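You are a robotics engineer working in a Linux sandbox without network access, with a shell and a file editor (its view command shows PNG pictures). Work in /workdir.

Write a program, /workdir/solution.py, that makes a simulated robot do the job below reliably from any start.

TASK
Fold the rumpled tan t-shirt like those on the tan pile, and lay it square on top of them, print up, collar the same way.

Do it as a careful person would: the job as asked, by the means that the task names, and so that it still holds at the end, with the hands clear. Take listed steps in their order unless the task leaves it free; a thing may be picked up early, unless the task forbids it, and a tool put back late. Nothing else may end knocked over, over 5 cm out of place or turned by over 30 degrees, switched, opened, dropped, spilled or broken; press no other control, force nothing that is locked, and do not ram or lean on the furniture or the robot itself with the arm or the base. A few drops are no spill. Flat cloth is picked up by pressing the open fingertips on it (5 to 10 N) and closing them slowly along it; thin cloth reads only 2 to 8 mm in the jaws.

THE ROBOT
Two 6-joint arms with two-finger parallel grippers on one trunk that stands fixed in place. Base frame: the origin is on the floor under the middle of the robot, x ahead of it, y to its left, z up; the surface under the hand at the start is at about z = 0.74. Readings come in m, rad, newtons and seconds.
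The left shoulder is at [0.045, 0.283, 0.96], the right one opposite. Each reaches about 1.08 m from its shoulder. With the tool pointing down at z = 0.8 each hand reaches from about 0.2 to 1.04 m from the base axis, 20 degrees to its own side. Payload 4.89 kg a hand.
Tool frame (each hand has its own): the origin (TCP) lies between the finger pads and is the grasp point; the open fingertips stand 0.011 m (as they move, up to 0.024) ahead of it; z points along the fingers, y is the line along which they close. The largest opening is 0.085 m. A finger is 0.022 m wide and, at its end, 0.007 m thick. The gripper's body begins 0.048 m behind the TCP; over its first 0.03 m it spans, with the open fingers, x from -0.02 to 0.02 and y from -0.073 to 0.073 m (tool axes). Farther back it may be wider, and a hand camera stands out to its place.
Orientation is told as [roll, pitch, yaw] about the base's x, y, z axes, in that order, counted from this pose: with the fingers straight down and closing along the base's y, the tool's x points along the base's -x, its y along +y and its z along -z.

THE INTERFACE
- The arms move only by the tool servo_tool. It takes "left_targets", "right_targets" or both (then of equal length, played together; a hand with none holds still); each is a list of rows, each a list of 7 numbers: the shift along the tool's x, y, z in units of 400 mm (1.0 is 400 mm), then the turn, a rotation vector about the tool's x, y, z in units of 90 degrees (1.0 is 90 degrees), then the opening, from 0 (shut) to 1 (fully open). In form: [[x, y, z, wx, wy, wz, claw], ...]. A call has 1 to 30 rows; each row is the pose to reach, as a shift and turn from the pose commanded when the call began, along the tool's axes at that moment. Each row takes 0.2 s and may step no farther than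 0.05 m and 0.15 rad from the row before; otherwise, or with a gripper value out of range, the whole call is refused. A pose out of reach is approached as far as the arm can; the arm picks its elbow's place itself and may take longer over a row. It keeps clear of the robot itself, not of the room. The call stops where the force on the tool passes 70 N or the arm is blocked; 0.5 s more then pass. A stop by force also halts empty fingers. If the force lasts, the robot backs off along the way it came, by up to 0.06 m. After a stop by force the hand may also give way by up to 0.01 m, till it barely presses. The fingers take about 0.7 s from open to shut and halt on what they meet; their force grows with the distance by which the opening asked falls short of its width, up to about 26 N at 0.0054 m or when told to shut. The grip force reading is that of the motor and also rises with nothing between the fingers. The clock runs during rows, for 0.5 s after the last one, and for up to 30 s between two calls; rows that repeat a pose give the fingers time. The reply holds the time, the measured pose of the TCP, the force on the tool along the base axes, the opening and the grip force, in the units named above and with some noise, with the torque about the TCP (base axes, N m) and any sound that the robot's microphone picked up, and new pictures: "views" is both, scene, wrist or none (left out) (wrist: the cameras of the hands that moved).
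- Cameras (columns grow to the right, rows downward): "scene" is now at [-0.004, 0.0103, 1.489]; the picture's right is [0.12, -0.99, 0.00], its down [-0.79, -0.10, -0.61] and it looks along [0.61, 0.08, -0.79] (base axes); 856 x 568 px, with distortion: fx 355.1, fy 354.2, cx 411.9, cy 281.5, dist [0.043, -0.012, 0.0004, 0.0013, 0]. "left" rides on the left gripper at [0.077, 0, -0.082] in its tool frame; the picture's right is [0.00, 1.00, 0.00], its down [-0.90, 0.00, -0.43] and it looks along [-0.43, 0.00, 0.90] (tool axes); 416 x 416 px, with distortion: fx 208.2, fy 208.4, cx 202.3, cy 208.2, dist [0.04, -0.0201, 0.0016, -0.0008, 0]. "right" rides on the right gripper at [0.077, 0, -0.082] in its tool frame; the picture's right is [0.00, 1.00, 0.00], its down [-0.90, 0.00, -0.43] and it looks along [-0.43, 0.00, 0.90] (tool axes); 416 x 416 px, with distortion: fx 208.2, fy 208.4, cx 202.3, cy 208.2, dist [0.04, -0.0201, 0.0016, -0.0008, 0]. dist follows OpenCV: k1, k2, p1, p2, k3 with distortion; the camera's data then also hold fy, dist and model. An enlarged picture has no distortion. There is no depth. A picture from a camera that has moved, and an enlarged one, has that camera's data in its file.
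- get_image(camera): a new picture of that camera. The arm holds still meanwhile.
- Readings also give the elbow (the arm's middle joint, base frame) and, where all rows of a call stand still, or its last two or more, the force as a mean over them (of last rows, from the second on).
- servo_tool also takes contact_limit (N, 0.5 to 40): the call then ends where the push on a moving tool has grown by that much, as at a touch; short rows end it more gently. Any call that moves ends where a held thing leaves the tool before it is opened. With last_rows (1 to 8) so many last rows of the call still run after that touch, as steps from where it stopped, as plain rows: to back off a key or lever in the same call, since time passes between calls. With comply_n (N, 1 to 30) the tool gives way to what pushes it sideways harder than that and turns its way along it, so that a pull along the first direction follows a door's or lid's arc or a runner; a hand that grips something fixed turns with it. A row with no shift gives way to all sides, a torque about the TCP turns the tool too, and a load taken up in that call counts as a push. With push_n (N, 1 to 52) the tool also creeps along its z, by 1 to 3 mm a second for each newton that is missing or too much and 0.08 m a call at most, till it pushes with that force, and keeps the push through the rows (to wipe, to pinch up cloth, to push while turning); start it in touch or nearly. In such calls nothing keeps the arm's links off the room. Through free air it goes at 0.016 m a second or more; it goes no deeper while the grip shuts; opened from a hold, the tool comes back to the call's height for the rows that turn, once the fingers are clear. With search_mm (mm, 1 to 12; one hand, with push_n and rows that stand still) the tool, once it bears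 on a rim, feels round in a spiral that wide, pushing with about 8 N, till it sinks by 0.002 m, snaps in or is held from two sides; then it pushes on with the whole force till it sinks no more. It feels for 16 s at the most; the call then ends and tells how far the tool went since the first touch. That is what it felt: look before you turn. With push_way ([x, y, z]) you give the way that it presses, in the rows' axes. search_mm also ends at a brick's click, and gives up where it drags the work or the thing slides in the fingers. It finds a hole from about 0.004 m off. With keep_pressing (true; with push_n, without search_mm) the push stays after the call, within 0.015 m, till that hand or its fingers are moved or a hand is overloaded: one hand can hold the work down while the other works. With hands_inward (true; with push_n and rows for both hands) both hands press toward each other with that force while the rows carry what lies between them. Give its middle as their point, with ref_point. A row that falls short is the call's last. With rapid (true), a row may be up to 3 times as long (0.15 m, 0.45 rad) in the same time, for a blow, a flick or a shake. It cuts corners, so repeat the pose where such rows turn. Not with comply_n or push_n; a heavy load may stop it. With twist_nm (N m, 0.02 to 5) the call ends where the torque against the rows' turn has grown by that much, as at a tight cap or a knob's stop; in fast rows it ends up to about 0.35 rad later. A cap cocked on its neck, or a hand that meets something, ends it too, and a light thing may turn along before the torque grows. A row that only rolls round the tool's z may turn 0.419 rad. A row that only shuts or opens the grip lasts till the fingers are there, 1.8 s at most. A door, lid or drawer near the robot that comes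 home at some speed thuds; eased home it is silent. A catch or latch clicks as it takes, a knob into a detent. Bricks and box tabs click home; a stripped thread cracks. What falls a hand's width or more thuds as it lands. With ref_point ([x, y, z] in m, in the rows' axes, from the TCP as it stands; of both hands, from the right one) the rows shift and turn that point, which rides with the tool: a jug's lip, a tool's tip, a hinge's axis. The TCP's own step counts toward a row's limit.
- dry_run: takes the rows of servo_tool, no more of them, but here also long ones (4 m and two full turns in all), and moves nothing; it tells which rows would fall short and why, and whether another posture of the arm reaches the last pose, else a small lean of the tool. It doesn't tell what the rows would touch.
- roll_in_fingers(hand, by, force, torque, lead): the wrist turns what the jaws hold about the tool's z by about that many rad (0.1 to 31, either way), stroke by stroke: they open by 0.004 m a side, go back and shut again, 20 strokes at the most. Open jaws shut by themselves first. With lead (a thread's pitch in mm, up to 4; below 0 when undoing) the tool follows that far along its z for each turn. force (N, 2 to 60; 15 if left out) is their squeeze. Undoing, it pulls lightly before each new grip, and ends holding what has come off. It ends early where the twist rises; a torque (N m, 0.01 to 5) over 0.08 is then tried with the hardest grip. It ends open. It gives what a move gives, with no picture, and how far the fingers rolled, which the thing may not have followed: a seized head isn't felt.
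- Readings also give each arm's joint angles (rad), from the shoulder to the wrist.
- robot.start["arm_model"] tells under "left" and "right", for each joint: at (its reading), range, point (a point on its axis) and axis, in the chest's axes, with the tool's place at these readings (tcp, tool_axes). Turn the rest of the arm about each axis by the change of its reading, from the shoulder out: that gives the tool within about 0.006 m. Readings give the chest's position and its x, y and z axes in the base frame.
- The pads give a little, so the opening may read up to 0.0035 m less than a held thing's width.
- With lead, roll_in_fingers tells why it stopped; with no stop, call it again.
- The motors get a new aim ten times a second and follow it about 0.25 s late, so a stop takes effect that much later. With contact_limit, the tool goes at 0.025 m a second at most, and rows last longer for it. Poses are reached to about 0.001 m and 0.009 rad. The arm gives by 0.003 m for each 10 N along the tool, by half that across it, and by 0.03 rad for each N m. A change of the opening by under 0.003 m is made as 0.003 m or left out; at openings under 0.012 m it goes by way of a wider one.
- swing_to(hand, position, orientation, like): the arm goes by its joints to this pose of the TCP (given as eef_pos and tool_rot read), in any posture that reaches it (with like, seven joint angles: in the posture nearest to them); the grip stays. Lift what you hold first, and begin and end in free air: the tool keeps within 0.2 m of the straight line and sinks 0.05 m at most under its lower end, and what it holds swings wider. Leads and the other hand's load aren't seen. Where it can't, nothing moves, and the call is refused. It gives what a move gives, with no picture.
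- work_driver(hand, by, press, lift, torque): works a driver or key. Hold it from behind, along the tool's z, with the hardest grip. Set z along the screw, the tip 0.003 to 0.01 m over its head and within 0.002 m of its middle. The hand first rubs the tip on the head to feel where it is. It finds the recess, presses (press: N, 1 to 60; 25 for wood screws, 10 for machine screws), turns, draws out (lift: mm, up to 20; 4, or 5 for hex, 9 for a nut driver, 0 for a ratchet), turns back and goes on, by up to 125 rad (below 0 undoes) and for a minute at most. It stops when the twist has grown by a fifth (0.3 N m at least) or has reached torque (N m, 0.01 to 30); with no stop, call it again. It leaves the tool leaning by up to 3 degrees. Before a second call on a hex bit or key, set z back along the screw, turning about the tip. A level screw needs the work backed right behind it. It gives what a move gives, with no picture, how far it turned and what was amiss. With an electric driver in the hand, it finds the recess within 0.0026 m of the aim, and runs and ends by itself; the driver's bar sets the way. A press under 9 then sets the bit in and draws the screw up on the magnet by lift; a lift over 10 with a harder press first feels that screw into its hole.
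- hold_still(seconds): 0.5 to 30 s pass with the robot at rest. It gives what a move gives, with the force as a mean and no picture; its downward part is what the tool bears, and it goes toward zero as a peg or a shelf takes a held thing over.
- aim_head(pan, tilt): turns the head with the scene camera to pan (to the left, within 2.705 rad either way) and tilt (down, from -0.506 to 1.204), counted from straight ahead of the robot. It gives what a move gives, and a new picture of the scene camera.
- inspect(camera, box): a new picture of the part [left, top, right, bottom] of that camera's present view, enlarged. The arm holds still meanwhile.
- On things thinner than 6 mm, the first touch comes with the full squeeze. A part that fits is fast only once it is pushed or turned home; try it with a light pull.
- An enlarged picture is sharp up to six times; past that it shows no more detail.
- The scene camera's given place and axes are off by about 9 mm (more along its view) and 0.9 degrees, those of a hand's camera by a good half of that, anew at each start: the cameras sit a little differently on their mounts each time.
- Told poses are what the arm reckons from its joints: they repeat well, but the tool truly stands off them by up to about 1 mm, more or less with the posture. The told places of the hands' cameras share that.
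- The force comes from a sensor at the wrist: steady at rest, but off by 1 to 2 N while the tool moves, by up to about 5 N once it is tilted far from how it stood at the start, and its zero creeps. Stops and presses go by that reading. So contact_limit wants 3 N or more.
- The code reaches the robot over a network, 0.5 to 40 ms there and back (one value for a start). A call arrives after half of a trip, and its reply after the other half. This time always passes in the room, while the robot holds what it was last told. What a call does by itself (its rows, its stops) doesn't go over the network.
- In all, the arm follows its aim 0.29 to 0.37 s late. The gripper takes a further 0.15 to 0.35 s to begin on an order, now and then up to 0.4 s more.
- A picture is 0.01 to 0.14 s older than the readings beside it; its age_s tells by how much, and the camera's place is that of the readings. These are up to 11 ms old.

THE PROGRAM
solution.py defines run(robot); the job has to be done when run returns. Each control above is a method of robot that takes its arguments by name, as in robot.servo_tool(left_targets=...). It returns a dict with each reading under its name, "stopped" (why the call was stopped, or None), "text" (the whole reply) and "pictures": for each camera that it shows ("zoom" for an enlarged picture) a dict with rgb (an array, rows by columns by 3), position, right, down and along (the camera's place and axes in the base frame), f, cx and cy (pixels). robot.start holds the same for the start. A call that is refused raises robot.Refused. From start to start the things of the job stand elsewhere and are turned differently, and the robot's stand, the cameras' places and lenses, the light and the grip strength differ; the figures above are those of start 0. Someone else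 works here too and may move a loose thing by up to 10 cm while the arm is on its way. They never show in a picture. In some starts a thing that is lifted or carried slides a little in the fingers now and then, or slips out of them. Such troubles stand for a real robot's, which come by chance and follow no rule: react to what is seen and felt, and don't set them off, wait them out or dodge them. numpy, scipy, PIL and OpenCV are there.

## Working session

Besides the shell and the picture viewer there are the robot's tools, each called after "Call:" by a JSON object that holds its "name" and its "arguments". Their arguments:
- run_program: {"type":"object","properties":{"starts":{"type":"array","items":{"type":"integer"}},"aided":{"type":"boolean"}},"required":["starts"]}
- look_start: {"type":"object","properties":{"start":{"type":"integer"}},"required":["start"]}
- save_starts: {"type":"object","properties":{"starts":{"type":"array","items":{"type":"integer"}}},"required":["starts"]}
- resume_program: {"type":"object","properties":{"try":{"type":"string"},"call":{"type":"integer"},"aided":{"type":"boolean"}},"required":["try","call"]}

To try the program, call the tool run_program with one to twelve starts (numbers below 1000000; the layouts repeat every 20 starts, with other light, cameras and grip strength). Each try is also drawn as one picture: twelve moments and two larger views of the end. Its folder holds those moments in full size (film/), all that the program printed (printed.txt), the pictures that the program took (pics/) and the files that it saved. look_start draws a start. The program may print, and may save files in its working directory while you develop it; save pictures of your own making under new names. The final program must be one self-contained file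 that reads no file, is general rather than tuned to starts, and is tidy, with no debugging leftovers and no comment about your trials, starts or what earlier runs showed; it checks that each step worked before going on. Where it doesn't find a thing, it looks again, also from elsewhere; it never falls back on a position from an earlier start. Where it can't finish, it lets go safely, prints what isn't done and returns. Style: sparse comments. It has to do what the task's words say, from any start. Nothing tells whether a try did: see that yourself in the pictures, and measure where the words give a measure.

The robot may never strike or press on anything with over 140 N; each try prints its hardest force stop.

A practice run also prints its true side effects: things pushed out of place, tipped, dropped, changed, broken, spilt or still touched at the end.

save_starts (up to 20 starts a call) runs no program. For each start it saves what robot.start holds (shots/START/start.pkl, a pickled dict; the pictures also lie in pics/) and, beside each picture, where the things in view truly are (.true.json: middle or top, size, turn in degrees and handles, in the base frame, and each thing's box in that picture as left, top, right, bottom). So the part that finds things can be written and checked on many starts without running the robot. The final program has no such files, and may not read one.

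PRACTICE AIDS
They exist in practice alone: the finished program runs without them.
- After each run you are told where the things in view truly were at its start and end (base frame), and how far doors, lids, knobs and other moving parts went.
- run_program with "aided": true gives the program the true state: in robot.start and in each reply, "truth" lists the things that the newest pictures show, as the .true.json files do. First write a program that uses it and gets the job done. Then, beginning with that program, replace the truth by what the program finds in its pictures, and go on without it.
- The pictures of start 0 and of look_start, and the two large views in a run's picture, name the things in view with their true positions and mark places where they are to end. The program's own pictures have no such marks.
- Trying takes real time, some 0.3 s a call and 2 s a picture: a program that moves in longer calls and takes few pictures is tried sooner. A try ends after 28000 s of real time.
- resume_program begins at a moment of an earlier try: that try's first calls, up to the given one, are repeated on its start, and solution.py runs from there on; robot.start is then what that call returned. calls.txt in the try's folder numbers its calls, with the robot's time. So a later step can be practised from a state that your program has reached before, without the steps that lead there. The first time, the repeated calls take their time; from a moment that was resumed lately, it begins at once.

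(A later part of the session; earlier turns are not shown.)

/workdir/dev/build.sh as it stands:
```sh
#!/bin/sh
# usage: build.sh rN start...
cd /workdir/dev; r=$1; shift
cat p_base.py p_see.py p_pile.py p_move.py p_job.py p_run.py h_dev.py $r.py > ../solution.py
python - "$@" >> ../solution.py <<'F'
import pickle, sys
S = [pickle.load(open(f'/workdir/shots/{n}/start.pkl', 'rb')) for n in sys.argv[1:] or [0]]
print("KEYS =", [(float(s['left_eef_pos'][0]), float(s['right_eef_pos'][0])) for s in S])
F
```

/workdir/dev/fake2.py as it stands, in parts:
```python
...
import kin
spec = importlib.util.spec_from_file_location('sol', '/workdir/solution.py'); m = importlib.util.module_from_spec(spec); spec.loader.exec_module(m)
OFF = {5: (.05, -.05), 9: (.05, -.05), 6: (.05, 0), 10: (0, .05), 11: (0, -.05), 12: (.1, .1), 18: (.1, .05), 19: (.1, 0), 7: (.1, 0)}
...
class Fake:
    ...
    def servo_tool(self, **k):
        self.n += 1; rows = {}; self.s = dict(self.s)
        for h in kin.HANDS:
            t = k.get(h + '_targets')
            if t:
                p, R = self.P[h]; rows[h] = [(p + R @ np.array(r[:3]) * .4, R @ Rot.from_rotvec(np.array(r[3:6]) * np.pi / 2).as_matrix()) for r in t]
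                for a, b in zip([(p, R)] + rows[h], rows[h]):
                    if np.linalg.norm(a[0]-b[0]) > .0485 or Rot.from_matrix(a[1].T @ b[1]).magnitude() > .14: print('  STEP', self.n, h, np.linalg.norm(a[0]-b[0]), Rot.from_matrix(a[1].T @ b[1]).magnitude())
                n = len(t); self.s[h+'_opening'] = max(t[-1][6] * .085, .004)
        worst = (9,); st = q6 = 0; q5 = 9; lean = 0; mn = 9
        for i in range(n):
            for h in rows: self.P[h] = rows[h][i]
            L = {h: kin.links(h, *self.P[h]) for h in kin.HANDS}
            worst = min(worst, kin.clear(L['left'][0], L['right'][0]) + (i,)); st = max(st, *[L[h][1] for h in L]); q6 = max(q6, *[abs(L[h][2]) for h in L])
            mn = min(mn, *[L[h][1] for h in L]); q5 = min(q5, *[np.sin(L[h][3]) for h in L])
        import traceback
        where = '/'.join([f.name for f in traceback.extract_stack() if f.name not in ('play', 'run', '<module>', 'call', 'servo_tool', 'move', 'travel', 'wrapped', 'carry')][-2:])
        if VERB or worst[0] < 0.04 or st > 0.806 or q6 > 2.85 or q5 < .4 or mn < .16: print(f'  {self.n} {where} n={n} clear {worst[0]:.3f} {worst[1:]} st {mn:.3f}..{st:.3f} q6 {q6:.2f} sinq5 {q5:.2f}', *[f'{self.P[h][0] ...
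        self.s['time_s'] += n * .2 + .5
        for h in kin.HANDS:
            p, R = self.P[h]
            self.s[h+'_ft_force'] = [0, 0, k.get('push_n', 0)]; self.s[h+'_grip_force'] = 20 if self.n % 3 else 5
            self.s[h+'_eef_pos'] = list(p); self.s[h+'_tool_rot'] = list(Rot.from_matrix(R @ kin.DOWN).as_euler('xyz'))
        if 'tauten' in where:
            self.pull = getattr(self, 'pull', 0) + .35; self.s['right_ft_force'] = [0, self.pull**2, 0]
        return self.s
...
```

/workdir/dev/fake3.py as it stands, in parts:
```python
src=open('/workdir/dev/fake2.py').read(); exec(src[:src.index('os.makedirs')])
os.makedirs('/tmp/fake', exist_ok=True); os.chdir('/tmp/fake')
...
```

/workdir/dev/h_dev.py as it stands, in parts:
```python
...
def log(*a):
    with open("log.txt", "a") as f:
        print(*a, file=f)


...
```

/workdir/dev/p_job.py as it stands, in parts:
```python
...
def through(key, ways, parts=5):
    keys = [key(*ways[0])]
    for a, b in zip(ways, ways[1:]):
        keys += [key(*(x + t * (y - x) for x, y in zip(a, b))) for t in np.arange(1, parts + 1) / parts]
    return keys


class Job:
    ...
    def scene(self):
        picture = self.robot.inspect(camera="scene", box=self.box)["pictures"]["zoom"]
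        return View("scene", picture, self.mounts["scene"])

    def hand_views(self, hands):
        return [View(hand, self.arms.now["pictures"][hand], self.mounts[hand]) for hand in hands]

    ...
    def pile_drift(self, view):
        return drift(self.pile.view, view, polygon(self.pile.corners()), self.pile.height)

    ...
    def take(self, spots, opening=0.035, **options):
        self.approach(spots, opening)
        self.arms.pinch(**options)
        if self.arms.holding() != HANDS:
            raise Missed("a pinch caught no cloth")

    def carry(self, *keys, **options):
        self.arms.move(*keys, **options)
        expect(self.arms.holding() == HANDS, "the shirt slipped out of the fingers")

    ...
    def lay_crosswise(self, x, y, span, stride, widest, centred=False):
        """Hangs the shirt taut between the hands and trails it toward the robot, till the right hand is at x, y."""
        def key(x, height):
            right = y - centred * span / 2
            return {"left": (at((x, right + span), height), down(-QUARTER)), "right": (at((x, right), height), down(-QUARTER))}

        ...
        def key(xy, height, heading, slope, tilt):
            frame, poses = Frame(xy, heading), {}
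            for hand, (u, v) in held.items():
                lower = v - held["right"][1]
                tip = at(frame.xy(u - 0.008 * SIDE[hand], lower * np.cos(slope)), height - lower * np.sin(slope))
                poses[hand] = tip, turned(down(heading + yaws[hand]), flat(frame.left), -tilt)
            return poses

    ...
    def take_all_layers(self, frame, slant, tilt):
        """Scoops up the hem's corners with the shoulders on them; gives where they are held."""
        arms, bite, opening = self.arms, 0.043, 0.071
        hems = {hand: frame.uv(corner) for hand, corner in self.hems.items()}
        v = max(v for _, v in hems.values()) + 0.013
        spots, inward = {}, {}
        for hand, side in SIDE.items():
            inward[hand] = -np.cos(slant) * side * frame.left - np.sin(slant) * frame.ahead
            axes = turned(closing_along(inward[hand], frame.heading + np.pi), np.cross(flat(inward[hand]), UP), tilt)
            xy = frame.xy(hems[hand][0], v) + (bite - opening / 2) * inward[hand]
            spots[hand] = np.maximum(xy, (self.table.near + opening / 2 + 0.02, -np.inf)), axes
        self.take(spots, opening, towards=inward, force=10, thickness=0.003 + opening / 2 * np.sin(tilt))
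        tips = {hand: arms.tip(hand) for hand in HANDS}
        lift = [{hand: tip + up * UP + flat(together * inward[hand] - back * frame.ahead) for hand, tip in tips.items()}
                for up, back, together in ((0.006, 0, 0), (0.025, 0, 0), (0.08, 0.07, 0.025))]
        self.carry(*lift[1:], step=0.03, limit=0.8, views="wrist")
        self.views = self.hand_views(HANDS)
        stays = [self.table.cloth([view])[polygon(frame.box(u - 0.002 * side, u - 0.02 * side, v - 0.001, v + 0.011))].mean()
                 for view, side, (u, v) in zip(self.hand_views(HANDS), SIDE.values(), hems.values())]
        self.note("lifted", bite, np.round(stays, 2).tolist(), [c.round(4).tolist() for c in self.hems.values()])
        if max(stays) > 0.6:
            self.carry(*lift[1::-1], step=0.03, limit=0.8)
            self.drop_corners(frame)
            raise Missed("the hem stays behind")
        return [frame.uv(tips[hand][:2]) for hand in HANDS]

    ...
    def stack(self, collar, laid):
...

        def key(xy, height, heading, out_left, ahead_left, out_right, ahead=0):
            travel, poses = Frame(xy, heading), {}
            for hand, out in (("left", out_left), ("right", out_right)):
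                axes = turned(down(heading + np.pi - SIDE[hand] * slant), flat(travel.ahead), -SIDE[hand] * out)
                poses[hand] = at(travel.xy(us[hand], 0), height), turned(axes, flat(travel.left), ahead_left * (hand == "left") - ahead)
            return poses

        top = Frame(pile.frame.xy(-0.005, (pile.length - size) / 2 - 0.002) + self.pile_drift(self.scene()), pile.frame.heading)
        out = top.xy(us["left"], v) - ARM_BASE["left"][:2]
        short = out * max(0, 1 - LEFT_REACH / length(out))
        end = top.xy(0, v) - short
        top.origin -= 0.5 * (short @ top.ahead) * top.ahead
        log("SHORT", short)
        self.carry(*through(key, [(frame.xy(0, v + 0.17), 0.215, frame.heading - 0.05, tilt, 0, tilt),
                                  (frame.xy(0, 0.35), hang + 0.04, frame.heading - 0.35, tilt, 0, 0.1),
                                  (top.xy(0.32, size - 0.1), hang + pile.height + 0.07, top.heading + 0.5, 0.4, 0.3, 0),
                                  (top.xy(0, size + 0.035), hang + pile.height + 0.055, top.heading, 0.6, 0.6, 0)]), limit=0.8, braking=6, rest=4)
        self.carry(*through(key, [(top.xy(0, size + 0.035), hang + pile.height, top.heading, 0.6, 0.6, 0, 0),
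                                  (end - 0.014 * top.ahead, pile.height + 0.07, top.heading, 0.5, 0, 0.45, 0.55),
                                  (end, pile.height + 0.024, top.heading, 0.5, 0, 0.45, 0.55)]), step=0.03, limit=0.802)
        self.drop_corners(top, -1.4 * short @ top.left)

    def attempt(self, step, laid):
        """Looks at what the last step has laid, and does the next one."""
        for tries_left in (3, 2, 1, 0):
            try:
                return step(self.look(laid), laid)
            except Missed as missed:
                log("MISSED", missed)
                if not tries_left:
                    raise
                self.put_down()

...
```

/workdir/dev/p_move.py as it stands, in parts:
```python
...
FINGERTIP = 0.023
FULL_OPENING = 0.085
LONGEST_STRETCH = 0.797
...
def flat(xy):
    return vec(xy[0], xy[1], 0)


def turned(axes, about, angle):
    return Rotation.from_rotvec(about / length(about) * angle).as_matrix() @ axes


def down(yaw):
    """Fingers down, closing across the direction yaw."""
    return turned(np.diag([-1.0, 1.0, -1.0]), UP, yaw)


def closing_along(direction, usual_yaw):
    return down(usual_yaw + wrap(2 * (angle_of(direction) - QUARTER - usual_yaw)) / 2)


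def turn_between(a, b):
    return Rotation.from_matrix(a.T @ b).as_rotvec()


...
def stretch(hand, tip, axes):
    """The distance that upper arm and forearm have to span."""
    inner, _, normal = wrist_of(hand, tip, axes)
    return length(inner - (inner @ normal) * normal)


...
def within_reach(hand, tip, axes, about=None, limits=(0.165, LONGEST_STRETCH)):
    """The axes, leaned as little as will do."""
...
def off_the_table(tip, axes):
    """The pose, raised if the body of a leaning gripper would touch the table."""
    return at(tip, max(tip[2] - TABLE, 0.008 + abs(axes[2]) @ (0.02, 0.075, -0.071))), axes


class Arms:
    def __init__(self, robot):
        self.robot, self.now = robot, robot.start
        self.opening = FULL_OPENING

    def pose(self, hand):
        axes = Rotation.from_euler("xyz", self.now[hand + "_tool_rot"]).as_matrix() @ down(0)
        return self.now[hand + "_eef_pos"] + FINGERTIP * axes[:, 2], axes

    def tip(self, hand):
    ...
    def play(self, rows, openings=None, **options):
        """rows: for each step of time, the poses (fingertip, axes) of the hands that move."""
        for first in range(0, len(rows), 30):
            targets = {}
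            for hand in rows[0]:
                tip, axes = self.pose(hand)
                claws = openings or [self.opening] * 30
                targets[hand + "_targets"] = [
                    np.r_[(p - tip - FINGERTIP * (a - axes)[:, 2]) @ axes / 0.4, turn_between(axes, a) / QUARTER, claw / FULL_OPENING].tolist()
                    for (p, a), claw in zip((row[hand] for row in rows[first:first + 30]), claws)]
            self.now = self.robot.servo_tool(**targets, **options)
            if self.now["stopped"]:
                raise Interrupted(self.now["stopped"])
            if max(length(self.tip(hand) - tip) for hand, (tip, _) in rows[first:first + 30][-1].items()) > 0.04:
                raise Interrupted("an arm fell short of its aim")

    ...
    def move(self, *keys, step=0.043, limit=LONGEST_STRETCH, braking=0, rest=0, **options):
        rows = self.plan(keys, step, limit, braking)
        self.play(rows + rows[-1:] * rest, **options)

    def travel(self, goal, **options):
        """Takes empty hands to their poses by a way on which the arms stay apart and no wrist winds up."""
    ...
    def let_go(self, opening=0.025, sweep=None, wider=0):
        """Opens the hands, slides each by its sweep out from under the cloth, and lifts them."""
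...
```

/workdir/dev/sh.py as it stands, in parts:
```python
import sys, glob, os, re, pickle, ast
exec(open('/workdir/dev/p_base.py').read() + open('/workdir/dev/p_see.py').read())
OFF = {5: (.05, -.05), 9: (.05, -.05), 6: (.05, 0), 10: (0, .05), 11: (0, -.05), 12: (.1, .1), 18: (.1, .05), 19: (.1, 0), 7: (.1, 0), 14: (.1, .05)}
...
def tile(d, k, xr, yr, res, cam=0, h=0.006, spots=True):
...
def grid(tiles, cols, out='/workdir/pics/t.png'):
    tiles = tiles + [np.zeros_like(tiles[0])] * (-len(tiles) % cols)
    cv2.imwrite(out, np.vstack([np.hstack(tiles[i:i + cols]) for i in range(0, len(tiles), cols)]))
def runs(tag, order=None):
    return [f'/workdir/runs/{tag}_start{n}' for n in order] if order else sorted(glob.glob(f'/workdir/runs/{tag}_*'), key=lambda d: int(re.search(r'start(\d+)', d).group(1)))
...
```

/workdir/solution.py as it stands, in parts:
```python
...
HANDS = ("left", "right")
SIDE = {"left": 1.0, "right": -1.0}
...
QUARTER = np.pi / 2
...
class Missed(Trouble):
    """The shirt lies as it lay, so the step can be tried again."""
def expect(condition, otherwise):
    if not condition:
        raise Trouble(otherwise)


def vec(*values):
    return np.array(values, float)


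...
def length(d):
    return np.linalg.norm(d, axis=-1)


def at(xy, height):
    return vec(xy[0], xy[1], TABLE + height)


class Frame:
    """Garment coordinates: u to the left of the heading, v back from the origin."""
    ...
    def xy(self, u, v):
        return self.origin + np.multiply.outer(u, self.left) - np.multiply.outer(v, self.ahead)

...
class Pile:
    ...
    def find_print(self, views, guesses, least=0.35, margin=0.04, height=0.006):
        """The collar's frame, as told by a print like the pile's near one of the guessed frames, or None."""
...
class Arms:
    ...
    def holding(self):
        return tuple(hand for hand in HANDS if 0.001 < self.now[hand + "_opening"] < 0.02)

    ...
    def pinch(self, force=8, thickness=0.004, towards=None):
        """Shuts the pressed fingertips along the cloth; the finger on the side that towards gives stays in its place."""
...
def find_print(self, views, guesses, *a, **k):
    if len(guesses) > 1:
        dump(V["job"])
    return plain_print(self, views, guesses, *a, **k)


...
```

```bash
cd /workdir; grep -B3 -m1 "passed its limit" runs/028_start56/log.txt | cut -c1-330; for n in 94 98 103 116 117 55 56 90 102 136 53 137; do echo -n "== $n: "; grep -E "^(SHAKE|TROUBLE|MISSED|STEP|PRINT|LOOK|CHECK)" runs/028_start$n/log.txt | sed -n '/injected/,$p' | sed '/enough/,$d' | grep -vE "does not lie open|None$|STEP" | sed -E 's/np.float64//g; s/array//g; s/ after call [0-9]+//; s/([0-9]\.[0-9]{2})[0-9]+/\1/g; s/LOOK /#/; s/SHAKE.*/S/; s/PRINT ([0-9.]+).*\((-?[0-9.]+)\)\)/P\1@\2/; s/TROUBLE the (shirt )?/!/' | cut -c1-70 | tr '\n' ' ' | cut -c1-600; echo; done
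```

```text
67 pinch/press/move t=181.4 real=2086 | l [0.345, 0.316, 0.773] F=[0.0, -0.1, 0.5] o=71.1 g=0.1 | r [0.596, 0.327, 0.772] F=[0.1, 0.8, -0.1] o=71.7 g=0.1 
68 pinch/press/stay t=182.7 real=2102 | l [0.346, 0.318, 0.766] F=[-0.4, 0.3, 0.6] o=71.1 g=0.3 | r [0.594, 0.33, 0.763] F=[0.2, -1.3, 5.7] o=72.0 g=1.0 
69 pinch/press/stay t=184.0 real=2126 | l [0.346, 0.319, 0.763] F=[-3.5, -2.0, 10.4] o=72.3 g=4.1 | r [0.594, 0.33, 0.763] F=[0.3, -2.5, 8.2] o=72.3 g=3.2 
70 take/take/pinch t=185.5 real=2158 | l [0.358, 0.316, 0.769] F=[0.6, -0.6, 8.1] o=35.7 g=2.2 | r [0.583, 0.328, 0.77] F=[-1.4, -0.3, 5.9] o=35.7 g=2.5 stopped in row 5 (left hand): the force on the tool passed its limit at 70 N (the readings are from after the stop); the commanded pose is now the measured one
== 94: TROUBLE injected drop #1 S #2 S #3 S #4 #5 #6 !sleeve is tucked under #7 #8 #9 !sleeve is tucked under #10 #11 !is not spread out #12 !is not spread out #13 S 

== 98: TROUBLE injected drop #1 S #2 !is not spread out #3 S #4 S TROUBLE a pinch caught no cloth #5 S #6 P0.53@-1.34 #7 #8 !does not lie flat #9 #10 !is not spread out #11 !is not spread out #12 S #13 S 

== 103: TROUBLE injected drop #2 S #3 P0.7@1.65 #4 #5 !does not lie flat #6 #7 #8 !collar is not where it was laid #9 S #10 S #11 S 

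== 116: TROUBLE injected drop #5 S #6 S #7 P0.59@-2.39 S #8 !is not spread out #9 S #10 S 

== 117: TROUBLE injected drop #5 S #6 S #7 S #8 S #9 S 

== 55: TROUBLE injected drop #2 S #3 P0.6@1.65 #4 !does not lie as expected #5 P0.55@-1.19 #6 !does not lie as expected #7 P0.55@-1.19 S #8 S #9 S #10 P0.8@-1.49 #11 #12 !first side is not folded straight #13 #14 !is not spread out #15 !is not spread out #16 S 

== 56: 
== 90: TROUBLE injected drop #6 S #7 S #8 P0.88@1.20 #9 #10 !sleeve is tucked under #11 #12 #13 !sleeve is tucked under #14 #15 #16 #17 #18 P0.39@1.55 MISSED the far corner is out of reach #19 !print is not on top #20 P0.57@1.50 #21 !is not spread out #22 P0.62@-1.34 #23 !is not spread out #24 P0.62@-1.34 S 

== 102: TROUBLE injected drop #2 S #3 S #4 #5 #6 #7 #8 P0.67@1.57 CHECK 0.06 0.29 0.35 [-0.01 -0.00  0.00 -0.00] [ 0.01  0.00 -0.     0. P0.69@0.02 

== 136: TROUBLE injected drop #1 S #2 S #3 S #4 P0.62@-1.64 #5 #6 #7 #8 P0.7@1.55 CHECK 0.06 0.30 0.34 [-0.01  0.00  0.01 -0.00] [ 0.01  0.00 -0.00  0.0 P0.71@0.03 

== 53: TROUBLE injected drop #2 S #3 #4 #5 #6 #7 P0.55@1.54 CHECK 0.07 0.29 0.35 [-0.00 -0.00  0.00 -0.00] [0.00 0.00 0.00 0.00] P0.5@0.01 

== 137: TROUBLE injected drop #1 S #2 !is not spread out #3 S #4 S #5 #6 #7 #8 #9 P0.41@1.56 CHECK 0.06 0.33 0.36 [-0.02  0.01  0.02 -0.02] [-0.00 -0.00  0.00  0.0 
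```

```bash
cd /workdir; python - <<'F'
exec(open('/workdir/dev/sh.py').read())
T=[]
for n,k0 in ((94,1),(98,1),(103,2),(116,5),(55,1),(56,5)):
    d=runs('028',[n])[0]
    T+=[tile(d,k,(.22,1.02),(-.52,.48),.0042) for k in range(k0,k0+12)]
grid(T,6)
F
```

```text
(no output)
```

View /workdir/pics/t.png

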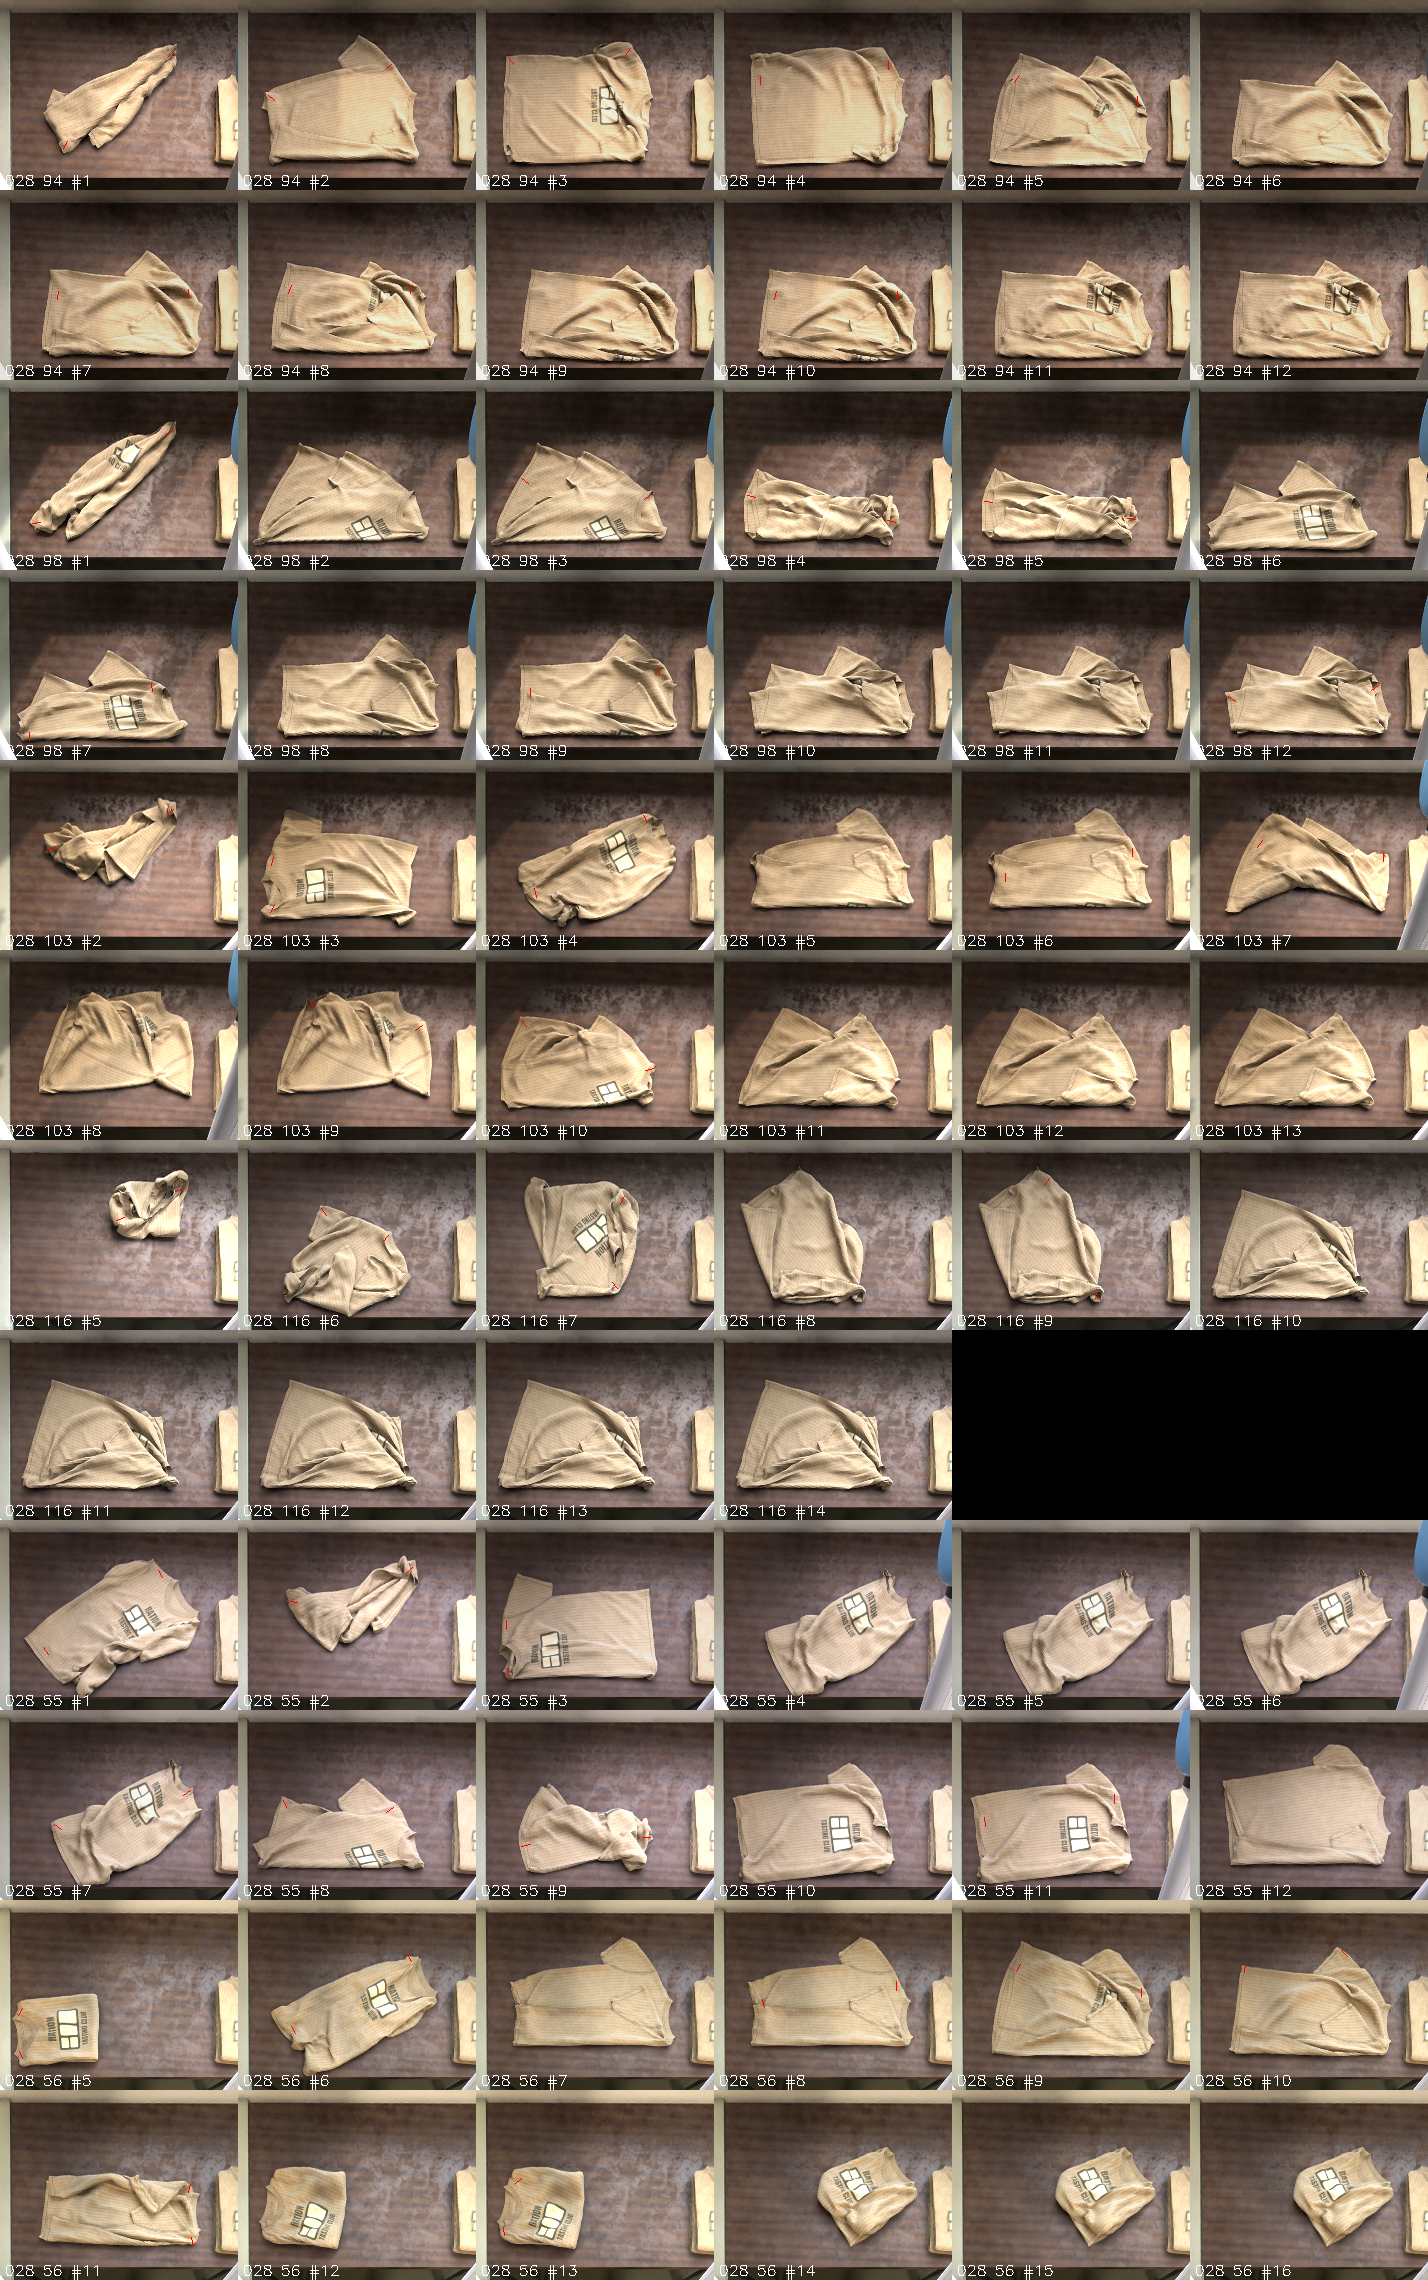

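```bash
cd /workdir; grep -B3 -m1 "passed its limit" runs/015_start92/log.txt | cut -c1-250; grep -A2 -m1 "passed its limit" runs/028_start56/log.txt | tail -2 | cut -c1-200; grep -E "^(69|70)\b" runs/028_start56/calls.txt | cut -c1-600
python - <<'F'
import glob,re,numpy as np
rows=[]
for f in glob.glob('/workdir/runs/02[3-8]_*/log.txt')+glob.glob('/workdir/runs/019_*/log.txt'):
    L=open(f).read().splitlines()
    for i,l in enumerate(L):
        if 'take/pinch t=' in l and re.search(r'o=7[0-3]',L[i-1]):
            P=lambda s:[(float(a),float(b),float(c)) for a,b,c in re.findall(r'\| [lr] \[\S+ \S+ (\S+)\] F=\[\S+ \S+ (\S+)\] o=(\S+)',s)]
            a,b=P(L[i-1]),P(l); rows.append([x for h in (0,1) for x in (a[h][0],a[h][1],b[h][0]-a[h][0],b[h][1],b[h][2])])
r=np.array(rows); np.set_printoptions(precision=4,suppress=True,linewidth=150); print(len(r)); print(np.percentile(r,[0,5,50,95,100],axis=0))
F
```

```text
64 pinch/press/stay t=165.3 real=2110 | l [0.404, 0.415, 0.761] F=[-1.8, 2.0, 8.1] o=59.2 g=3.2 | r [0.658, 0.409, 0.766] F=[2.2, -1.8, 10.8] o=59.2 g=3.0 
65 take/take/pinch t=167.9 real=2170 | l [0.408, 0.414, 0.759] F=[-52.7, 17.4, -4.5] o=64.9 g=30.9 | r [0.637, 0.408, 0.768] F=[7.3, 1.1, 16.0] o=12.1 g=3.4 
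66 pinch/grip/stay t=173.5 real=2321 | l [0.407, 0.414, 0.759] F=[-52.7, 17.6, -4.4] o=64.5 g=31.0 | r [0.636, 0.408, 0.768] F=[1.4, -1.4, 16.0] o=6.4 g=19.6 
67 take_all_layers/carry/move t=174.4 real=2355 | l [0.406, 0.409, 0.774] F=[-0.7, -1.9, 3.1] o=27.5 g=0.1 | r [0.634, 0.404, 0.778] F=[1.3, 0.6, -0.7] o=5.9 g=17.4 stopped in row 2 (left hand): the force on the tool passed its limit at 104 N (the re
TROUBLE stopped in row 5 (left hand): the force on the tool passed its limit at 70 N (the readings are from after the stop); the commanded pose is now the measured one
71 let_go/grip/stay t=188.4 real=2203 | l [0.358, 0.316, 0.771] F=[-0.3, 0.5, 0.6] o=71.1 g=0.0 | r [0.583, 0.328, 0.772] F=[0.4, 1.0, -0.8] o=71.1 g=0.1 
69 184.0 s servo_tool
70 185.5 s servo_tool
42
[[ 0.76    7.1     0.006   8.1     9.9     0.757   7.1     0.007   5.9    11.2   ]
 [ 0.76    7.91    0.008  11.75   12.51    0.76    7.31    0.0081 11.2    12.405 ]
 [ 0.761   9.65    0.009  14.75   14.25    0.761   8.5     0.01   12.8    14.45  ]
 [ 0.762  11.195   0.01   17.1    16.385   0.763   9.395   0.011  14.1    16.38  ]
 [ 0.763  11.4     0.011  22.4    35.7     0.764   9.7     0.011  22.4    35.7   ]]
```

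```bash
cd /workdir; for f in job move pile see run; do cp dev/p_$f.py dev/old18_$f.py; done; python - <<'F'
p='dev/p_job.py'; s=open(p).read()
s=s.replace('''        self.arms.pinch(**options)
        if self.arms.holding()''','''        try:
            self.arms.pinch(**options)
        except Interrupted as stop:
            raise Missed(f"a pinch was stopped: {stop}") from None
        if self.arms.holding()''')
open(p,'w').write(s)
F
cat > dev/final.py <<'F'
import re
s=''.join(open(f'/workdir/dev/p_{n}.py').read() for n in 'base see pile move job run'.split())
s=re.sub(r'^ *(log|self\.note)\(.*\n','',s,flags=re.M)
s=s.replace('        self.views = self.hand_views(HANDS)\n','').replace('except Missed as missed:','except Missed:')
open('/workdir/solution.py','w').write(s)
F
python dev/final.py; python -c "import solution"; python -m pyflakes solution.py 2>&1 | head; wc solution.py; awk 'length>125{print FILENAME": "FNR": "length": "$0}' solution.py; grep -n "V\[\|log(" solution.py | grep -v np.log
```

```text
python3.13: No module named pyflakes
 1048  6409 53353 solution.py
solution.py: 317: 129:         self.corners = np.array([[self.near, self.right], [self.near, self.left], [self.far, self.left], [self.far, self.right]])
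solution.py: 506: 143:                     np.r_[(p - tip - FINGERTIP * (a - axes)[:, 2]) @ axes / 0.4, turn_between(axes, a) / QUARTER, claw / FULL_OPENING].tolist()
solution.py: 525: 143:                 poses = {hand: off_the_table(tip, within_reach(hand, tip, axes, limits=(0.165, limit))) for hand, (tip, axes) in poses.items()}
solution.py: 570: 146:         expect(all(stretch(hand, at(tip, 0), axes) < LONGEST_STRETCH + 0.025 for hand, (tip, axes) in poses.items()), "the shirt is out of reach")
solution.py: 579: 126:         self.move({hand: at(self.tip(hand), thickness + 0.011 * abs(self.pose(hand)[1][2, 0])) for hand in HANDS}, step=0.014)
solution.py: 737: 127:             to_centre, way = vec(table.near + 0.33, table.left - 0.41) - middle, vec(0.2, -0.09 if holding == HANDS else -0.27)
solution.py: 765: 127:             return {"left": (at((x, right + span), height), down(-QUARTER)), "right": (at((x, right), height), down(-QUARTER))}
solution.py: 769: 126:         self.carry({"left": first + span * flat(way) / length(way[:2]), "right": first}, key(top - 0.1, 0.42), key(top, 0.53))
solution.py: 787: 134:         self.lay_crosswise(max(0.38, table.near + 0.09), table.left - 0.39, np.clip(span - 0.03, 0.22, 0.6), 0.02, 0.74, centred=True)
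solution.py: 858: 130:         self.take({"left": (hem, closing_along(corner - on_hem, body.heading)), "right": (shoulder, down(body.heading))}, force=9)
solution.py: 915: 129:                 key[hand] = at(xy, 0.14 * np.sin(angle) + 0.022 * min(1, angle)), turned(down(yaw), flat(lean), t * length(lean))
solution.py: 917: 143:         arms.let_go(0.02, {hand: 0.025 * flat(np.cos(slant) * side * frame.left - np.sin(slant) * frame.ahead) for hand, side in SIDE.items()})
solution.py: 987: 136:                 poses[hand] = at(travel.xy(us[hand], 0), height), turned(axes, flat(travel.left), ahead_left * (hand == "left") - ahead)
solution.py: 990: 128:         top = Frame(pile.frame.xy(-0.005, (pile.length - size) / 2 - 0.002) + self.pile_drift(self.scene()), pile.frame.heading)
solution.py: 998: 146:                                   (top.xy(0, size + 0.035), hang + pile.height + 0.055, top.heading, 0.6, 0.6, 0)]), limit=0.8, braking=6, rest=4)
solution.py: 1027: 134:         expect(before.find_print([now.above], [before.frame], 0.5, height=now.height), "the print does not lie like that of the pile")
```

```bash
cd /workdir; cat > dev/trace.py <<'F'
import sys,hashlib,io,contextlib
src=open('/workdir/dev/fake2.py').read().replace("self.n += 1; rows = {}","self.n += 1; H.update(repr([(a,np.round(b,6).tolist() if a.endswith('targets') else b) for a,b in sorted(k.items())]).replace('-0.0,','0.0,').encode()); rows = {}")
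H=hashlib.md5(); sys.argv=['x','0','5','12','19']
with contextlib.redirect_stdout(io.StringIO()): exec(src)
print(H.hexdigest())
F
cat > dev/r0.py <<'F'


OPTIONS = {}
F
dev/build.sh r0 0; python dev/trace.py | tail -1
python - <<'F'
def edit(p,*pairs):
    s=open(p).read()
    for a,b in pairs:
        assert s.count(a)==1,a
        s=s.replace(a,b)
    open(p,'w').write(s)
edit('dev/p_see.py',
('''        self.corners = np.array([[self.near, self.right], [self.near, self.left], [self.far, self.left], [self.far, self.right]])
''','''        self.corners = vec((self.near, self.right), (self.near, self.left), (self.far, self.left), (self.far, self.right))
'''))
edit('dev/p_move.py',
('''                tip, axes = self.pose(hand)
                claws = openings or [self.opening] * 30
                targets[hand + "_targets"] = [
                    np.r_[(p - tip - FINGERTIP * (a - axes)[:, 2]) @ axes / 0.4, turn_between(axes, a) / QUARTER, claw / FULL_OPENING].tolist()
                    for (p, a), claw in zip((row[hand] for row in rows[first:first + 30]), claws)]
''','''                targets[hand + "_targets"] = [servo_row(self.pose(hand), row[hand], opening)
                                              for row, opening in zip(part, openings or [self.opening] * 30)]
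'''),
('''            targets = {}
''','''            part, targets = rows[first:first + 30], {}
'''),
("in rows[first:first + 30][-1].items())","in part[-1].items())"),
('''class Arms:
''','''def servo_row(start, goal, opening):
    (tip, axes), (new_tip, new_axes) = start, goal
    shift = new_tip - tip - FINGERTIP * (new_axes - axes)[:, 2]
    return np.r_[shift @ axes / 0.4, turn_between(axes, new_axes) / QUARTER, opening / FULL_OPENING].tolist()


class Arms:
'''),
('''                poses = {hand: off_the_table(tip, within_reach(hand, tip, axes, limits=(0.165, limit))) for hand, (tip, axes) in poses.items()}
''','''                poses = {hand: off_the_table(tip, within_reach(hand, tip, axes, limits=(0.165, limit)))
                         for hand, (tip, axes) in poses.items()}
'''),
('''        expect(all(stretch(hand, at(tip, 0), axes) < LONGEST_STRETCH + 0.025 for hand, (tip, axes) in poses.items()), "the shirt is out of reach")
''','''        farthest = max(stretch(hand, at(tip, 0), axes) for hand, (tip, axes) in poses.items())
        expect(farthest < LONGEST_STRETCH + 0.025, "the shirt is out of reach")
'''),
('''        self.move({hand: at(self.tip(hand), thickness + 0.011 * abs(self.pose(hand)[1][2, 0])) for hand in HANDS}, step=0.014)
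''','''        touch = {hand: at(self.tip(hand), thickness + 0.011 * abs(self.pose(hand)[1][2, 0])) for hand in HANDS}
        self.move(touch, step=0.014)
'''))
edit('dev/p_job.py',
('''            to_centre, way = vec(table.near + 0.33, table.left - 0.41) - middle, vec(0.2, -0.09 if holding == HANDS else -0.27)
''','''            to_centre = vec(table.near + 0.33, table.left - 0.41) - middle
            way = vec(0.2, -0.09 if holding == HANDS else -0.27)
'''),
('''            return {"left": (at((x, right + span), height), down(-QUARTER)), "right": (at((x, right), height), down(-QUARTER))}
''','''            return {hand: (at((x, across), height), down(-QUARTER)) for hand, across in zip(HANDS, (right + span, right))}
'''),
('''        self.carry({"left": first + span * flat(way) / length(way[:2]), "right": first}, key(top - 0.1, 0.42), key(top, 0.53))
''','''        lifted = {"left": first + span * flat(way) / length(way[:2]), "right": first}
        self.carry(lifted, key(top - 0.1, 0.42), key(top, 0.53))
'''),
('''        self.lay_crosswise(max(0.38, table.near + 0.09), table.left - 0.39, np.clip(span - 0.03, 0.22, 0.6), 0.02, 0.74, centred=True)
''','''        span = np.clip(span - 0.03, 0.22, 0.6)
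        self.lay_crosswise(max(0.38, table.near + 0.09), table.left - 0.39, span, 0.02, 0.74, centred=True)
'''),
('''        self.take({"left": (hem, closing_along(corner - on_hem, body.heading)), "right": (shoulder, down(body.heading))}, force=9)
''','''        spots = {"left": (hem, closing_along(corner - on_hem, body.heading)), "right": (shoulder, down(body.heading))}
        self.take(spots, force=9)
'''),
('''                key[hand] = at(xy, 0.14 * np.sin(angle) + 0.022 * min(1, angle)), turned(down(yaw), flat(lean), t * length(lean))
''','''                height = 0.14 * np.sin(angle) + 0.022 * min(1, angle)
                key[hand] = at(xy, height), turned(down(yaw), flat(lean), t * length(lean))
'''),
('''        arms.let_go(0.02, {hand: 0.025 * flat(np.cos(slant) * side * frame.left - np.sin(slant) * frame.ahead) for hand, side in SIDE.items()})
''','''        arms.let_go(0.02, {hand: 0.025 * flat(np.cos(slant) * side * frame.left - np.sin(slant) * frame.ahead)
                           for hand, side in SIDE.items()})
'''),
('''                poses[hand] = at(travel.xy(us[hand], 0), height), turned(axes, flat(travel.left), ahead_left * (hand == "left") - ahead)
''','''                axes = turned(axes, flat(travel.left), ahead_left * (hand == "left") - ahead)
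                poses[hand] = at(travel.xy(us[hand], 0), height), axes
'''),
('''        top = Frame(pile.frame.xy(-0.005, (pile.length - size) / 2 - 0.002) + self.pile_drift(self.scene()), pile.frame.heading)
''','''        top = Frame(pile.frame.xy(-0.005, (pile.length - size) / 2 - 0.002), pile.frame.heading)
        top.origin += self.pile_drift(self.scene())
'''),
('''        self.carry(*through(key, [(frame.xy(0, v + 0.17), 0.215, frame.heading - 0.05, tilt, 0, tilt),
                                  (frame.xy(0, 0.35), hang + 0.04, frame.heading - 0.35, tilt, 0, 0.1),
                                  (top.xy(0.32, size - 0.1), hang + pile.height + 0.07, top.heading + 0.5, 0.4, 0.3, 0),
                                  (top.xy(0, size + 0.035), hang + pile.height + 0.055, top.heading, 0.6, 0.6, 0)]), limit=0.8, braking=6, rest=4)
        self.carry(*through(key, [(top.xy(0, size + 0.035), hang + pile.height, top.heading, 0.6, 0.6, 0, 0),
                                  (end - 0.014 * top.ahead, pile.height + 0.07, top.heading, 0.5, 0, 0.45, 0.55),
                                  (end, pile.height + 0.024, top.heading, 0.5, 0, 0.45, 0.55)]), step=0.03, limit=0.802)
''','''        over = [(frame.xy(0, v + 0.17), 0.215, frame.heading - 0.05, tilt, 0, tilt),
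                (frame.xy(0, 0.35), hang + 0.04, frame.heading - 0.35, tilt, 0, 0.1),
                (top.xy(0.32, size - 0.1), hang + pile.height + 0.07, top.heading + 0.5, 0.4, 0.3, 0),
                (top.xy(0, size + 0.035), hang + pile.height + 0.055, top.heading, 0.6, 0.6, 0)]
        onto = [(top.xy(0, size + 0.035), hang + pile.height, top.heading, 0.6, 0.6, 0, 0),
                (end - 0.014 * top.ahead, pile.height + 0.07, top.heading, 0.5, 0, 0.45, 0.55),
                (end, pile.height + 0.024, top.heading, 0.5, 0, 0.45, 0.55)]
        self.carry(*through(key, over), limit=0.8, braking=6, rest=4)
        self.carry(*through(key, onto), step=0.03, limit=0.802)
'''),
('''        expect(before.find_print([now.above], [before.frame], 0.5, height=now.height), "the print does not lie like that of the pile")
''','''        printed = before.find_print([now.above], [before.frame], 0.5, height=now.height)
        expect(printed, "the print does not lie like that of the pile")
'''),
('''        def key(xy, height, heading, out_left, ahead_left, out_right, ahead=0):
''','''        def key(xy, height, heading, out_left, ahead_left, out_right, ahead=0):
            """The last four angles lean the hands."""
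'''))
F
dev/build.sh r0 0; python dev/trace.py | tail -1; python dev/fake4.py 2>&1 | grep -iE "error|Traceback"; python dev/final.py; python -c "import solution"; awk 'length>125{print FNR": "length}' solution.py
python - <<'F'
import ast,re
s=open('/workdir/solution.py').read(); t=ast.parse(s)
names=[n.name for n in ast.walk(t) if isinstance(n,(ast.FunctionDef,ast.ClassDef))]+[x.id for n in t.body if isinstance(n,ast.Assign) for tg in n.targets for x in ast.walk(tg) if isinstance(x,ast.Name)]+re.findall(r'self\.(\w+)',s)
print('used once:',[n for n in set(names) if len(re.findall(r'\b'+n+r'\b',s))<2])
for f in ast.walk(t):
    if isinstance(f,ast.FunctionDef):
        st={x.id for x in ast.walk(f) if isinstance(x,ast.Name) and isinstance(x.ctx,ast.Store)}|{a.arg for a in f.args.args}; ld={x.id for x in ast.walk(f) if isinstance(x,ast.Name) and isinstance(x.ctx,ast.Load)}
        if st-ld-{'_'}: print(f.name,st-ld)
F
```

```text
f14c249c372ba0e9191c487541d38ac8
f14c249c372ba0e9191c487541d38ac8
used once: ['run']
```

```bash
cd /workdir; cp solution.py dev/final_a.py
```

```text
(no output)
```

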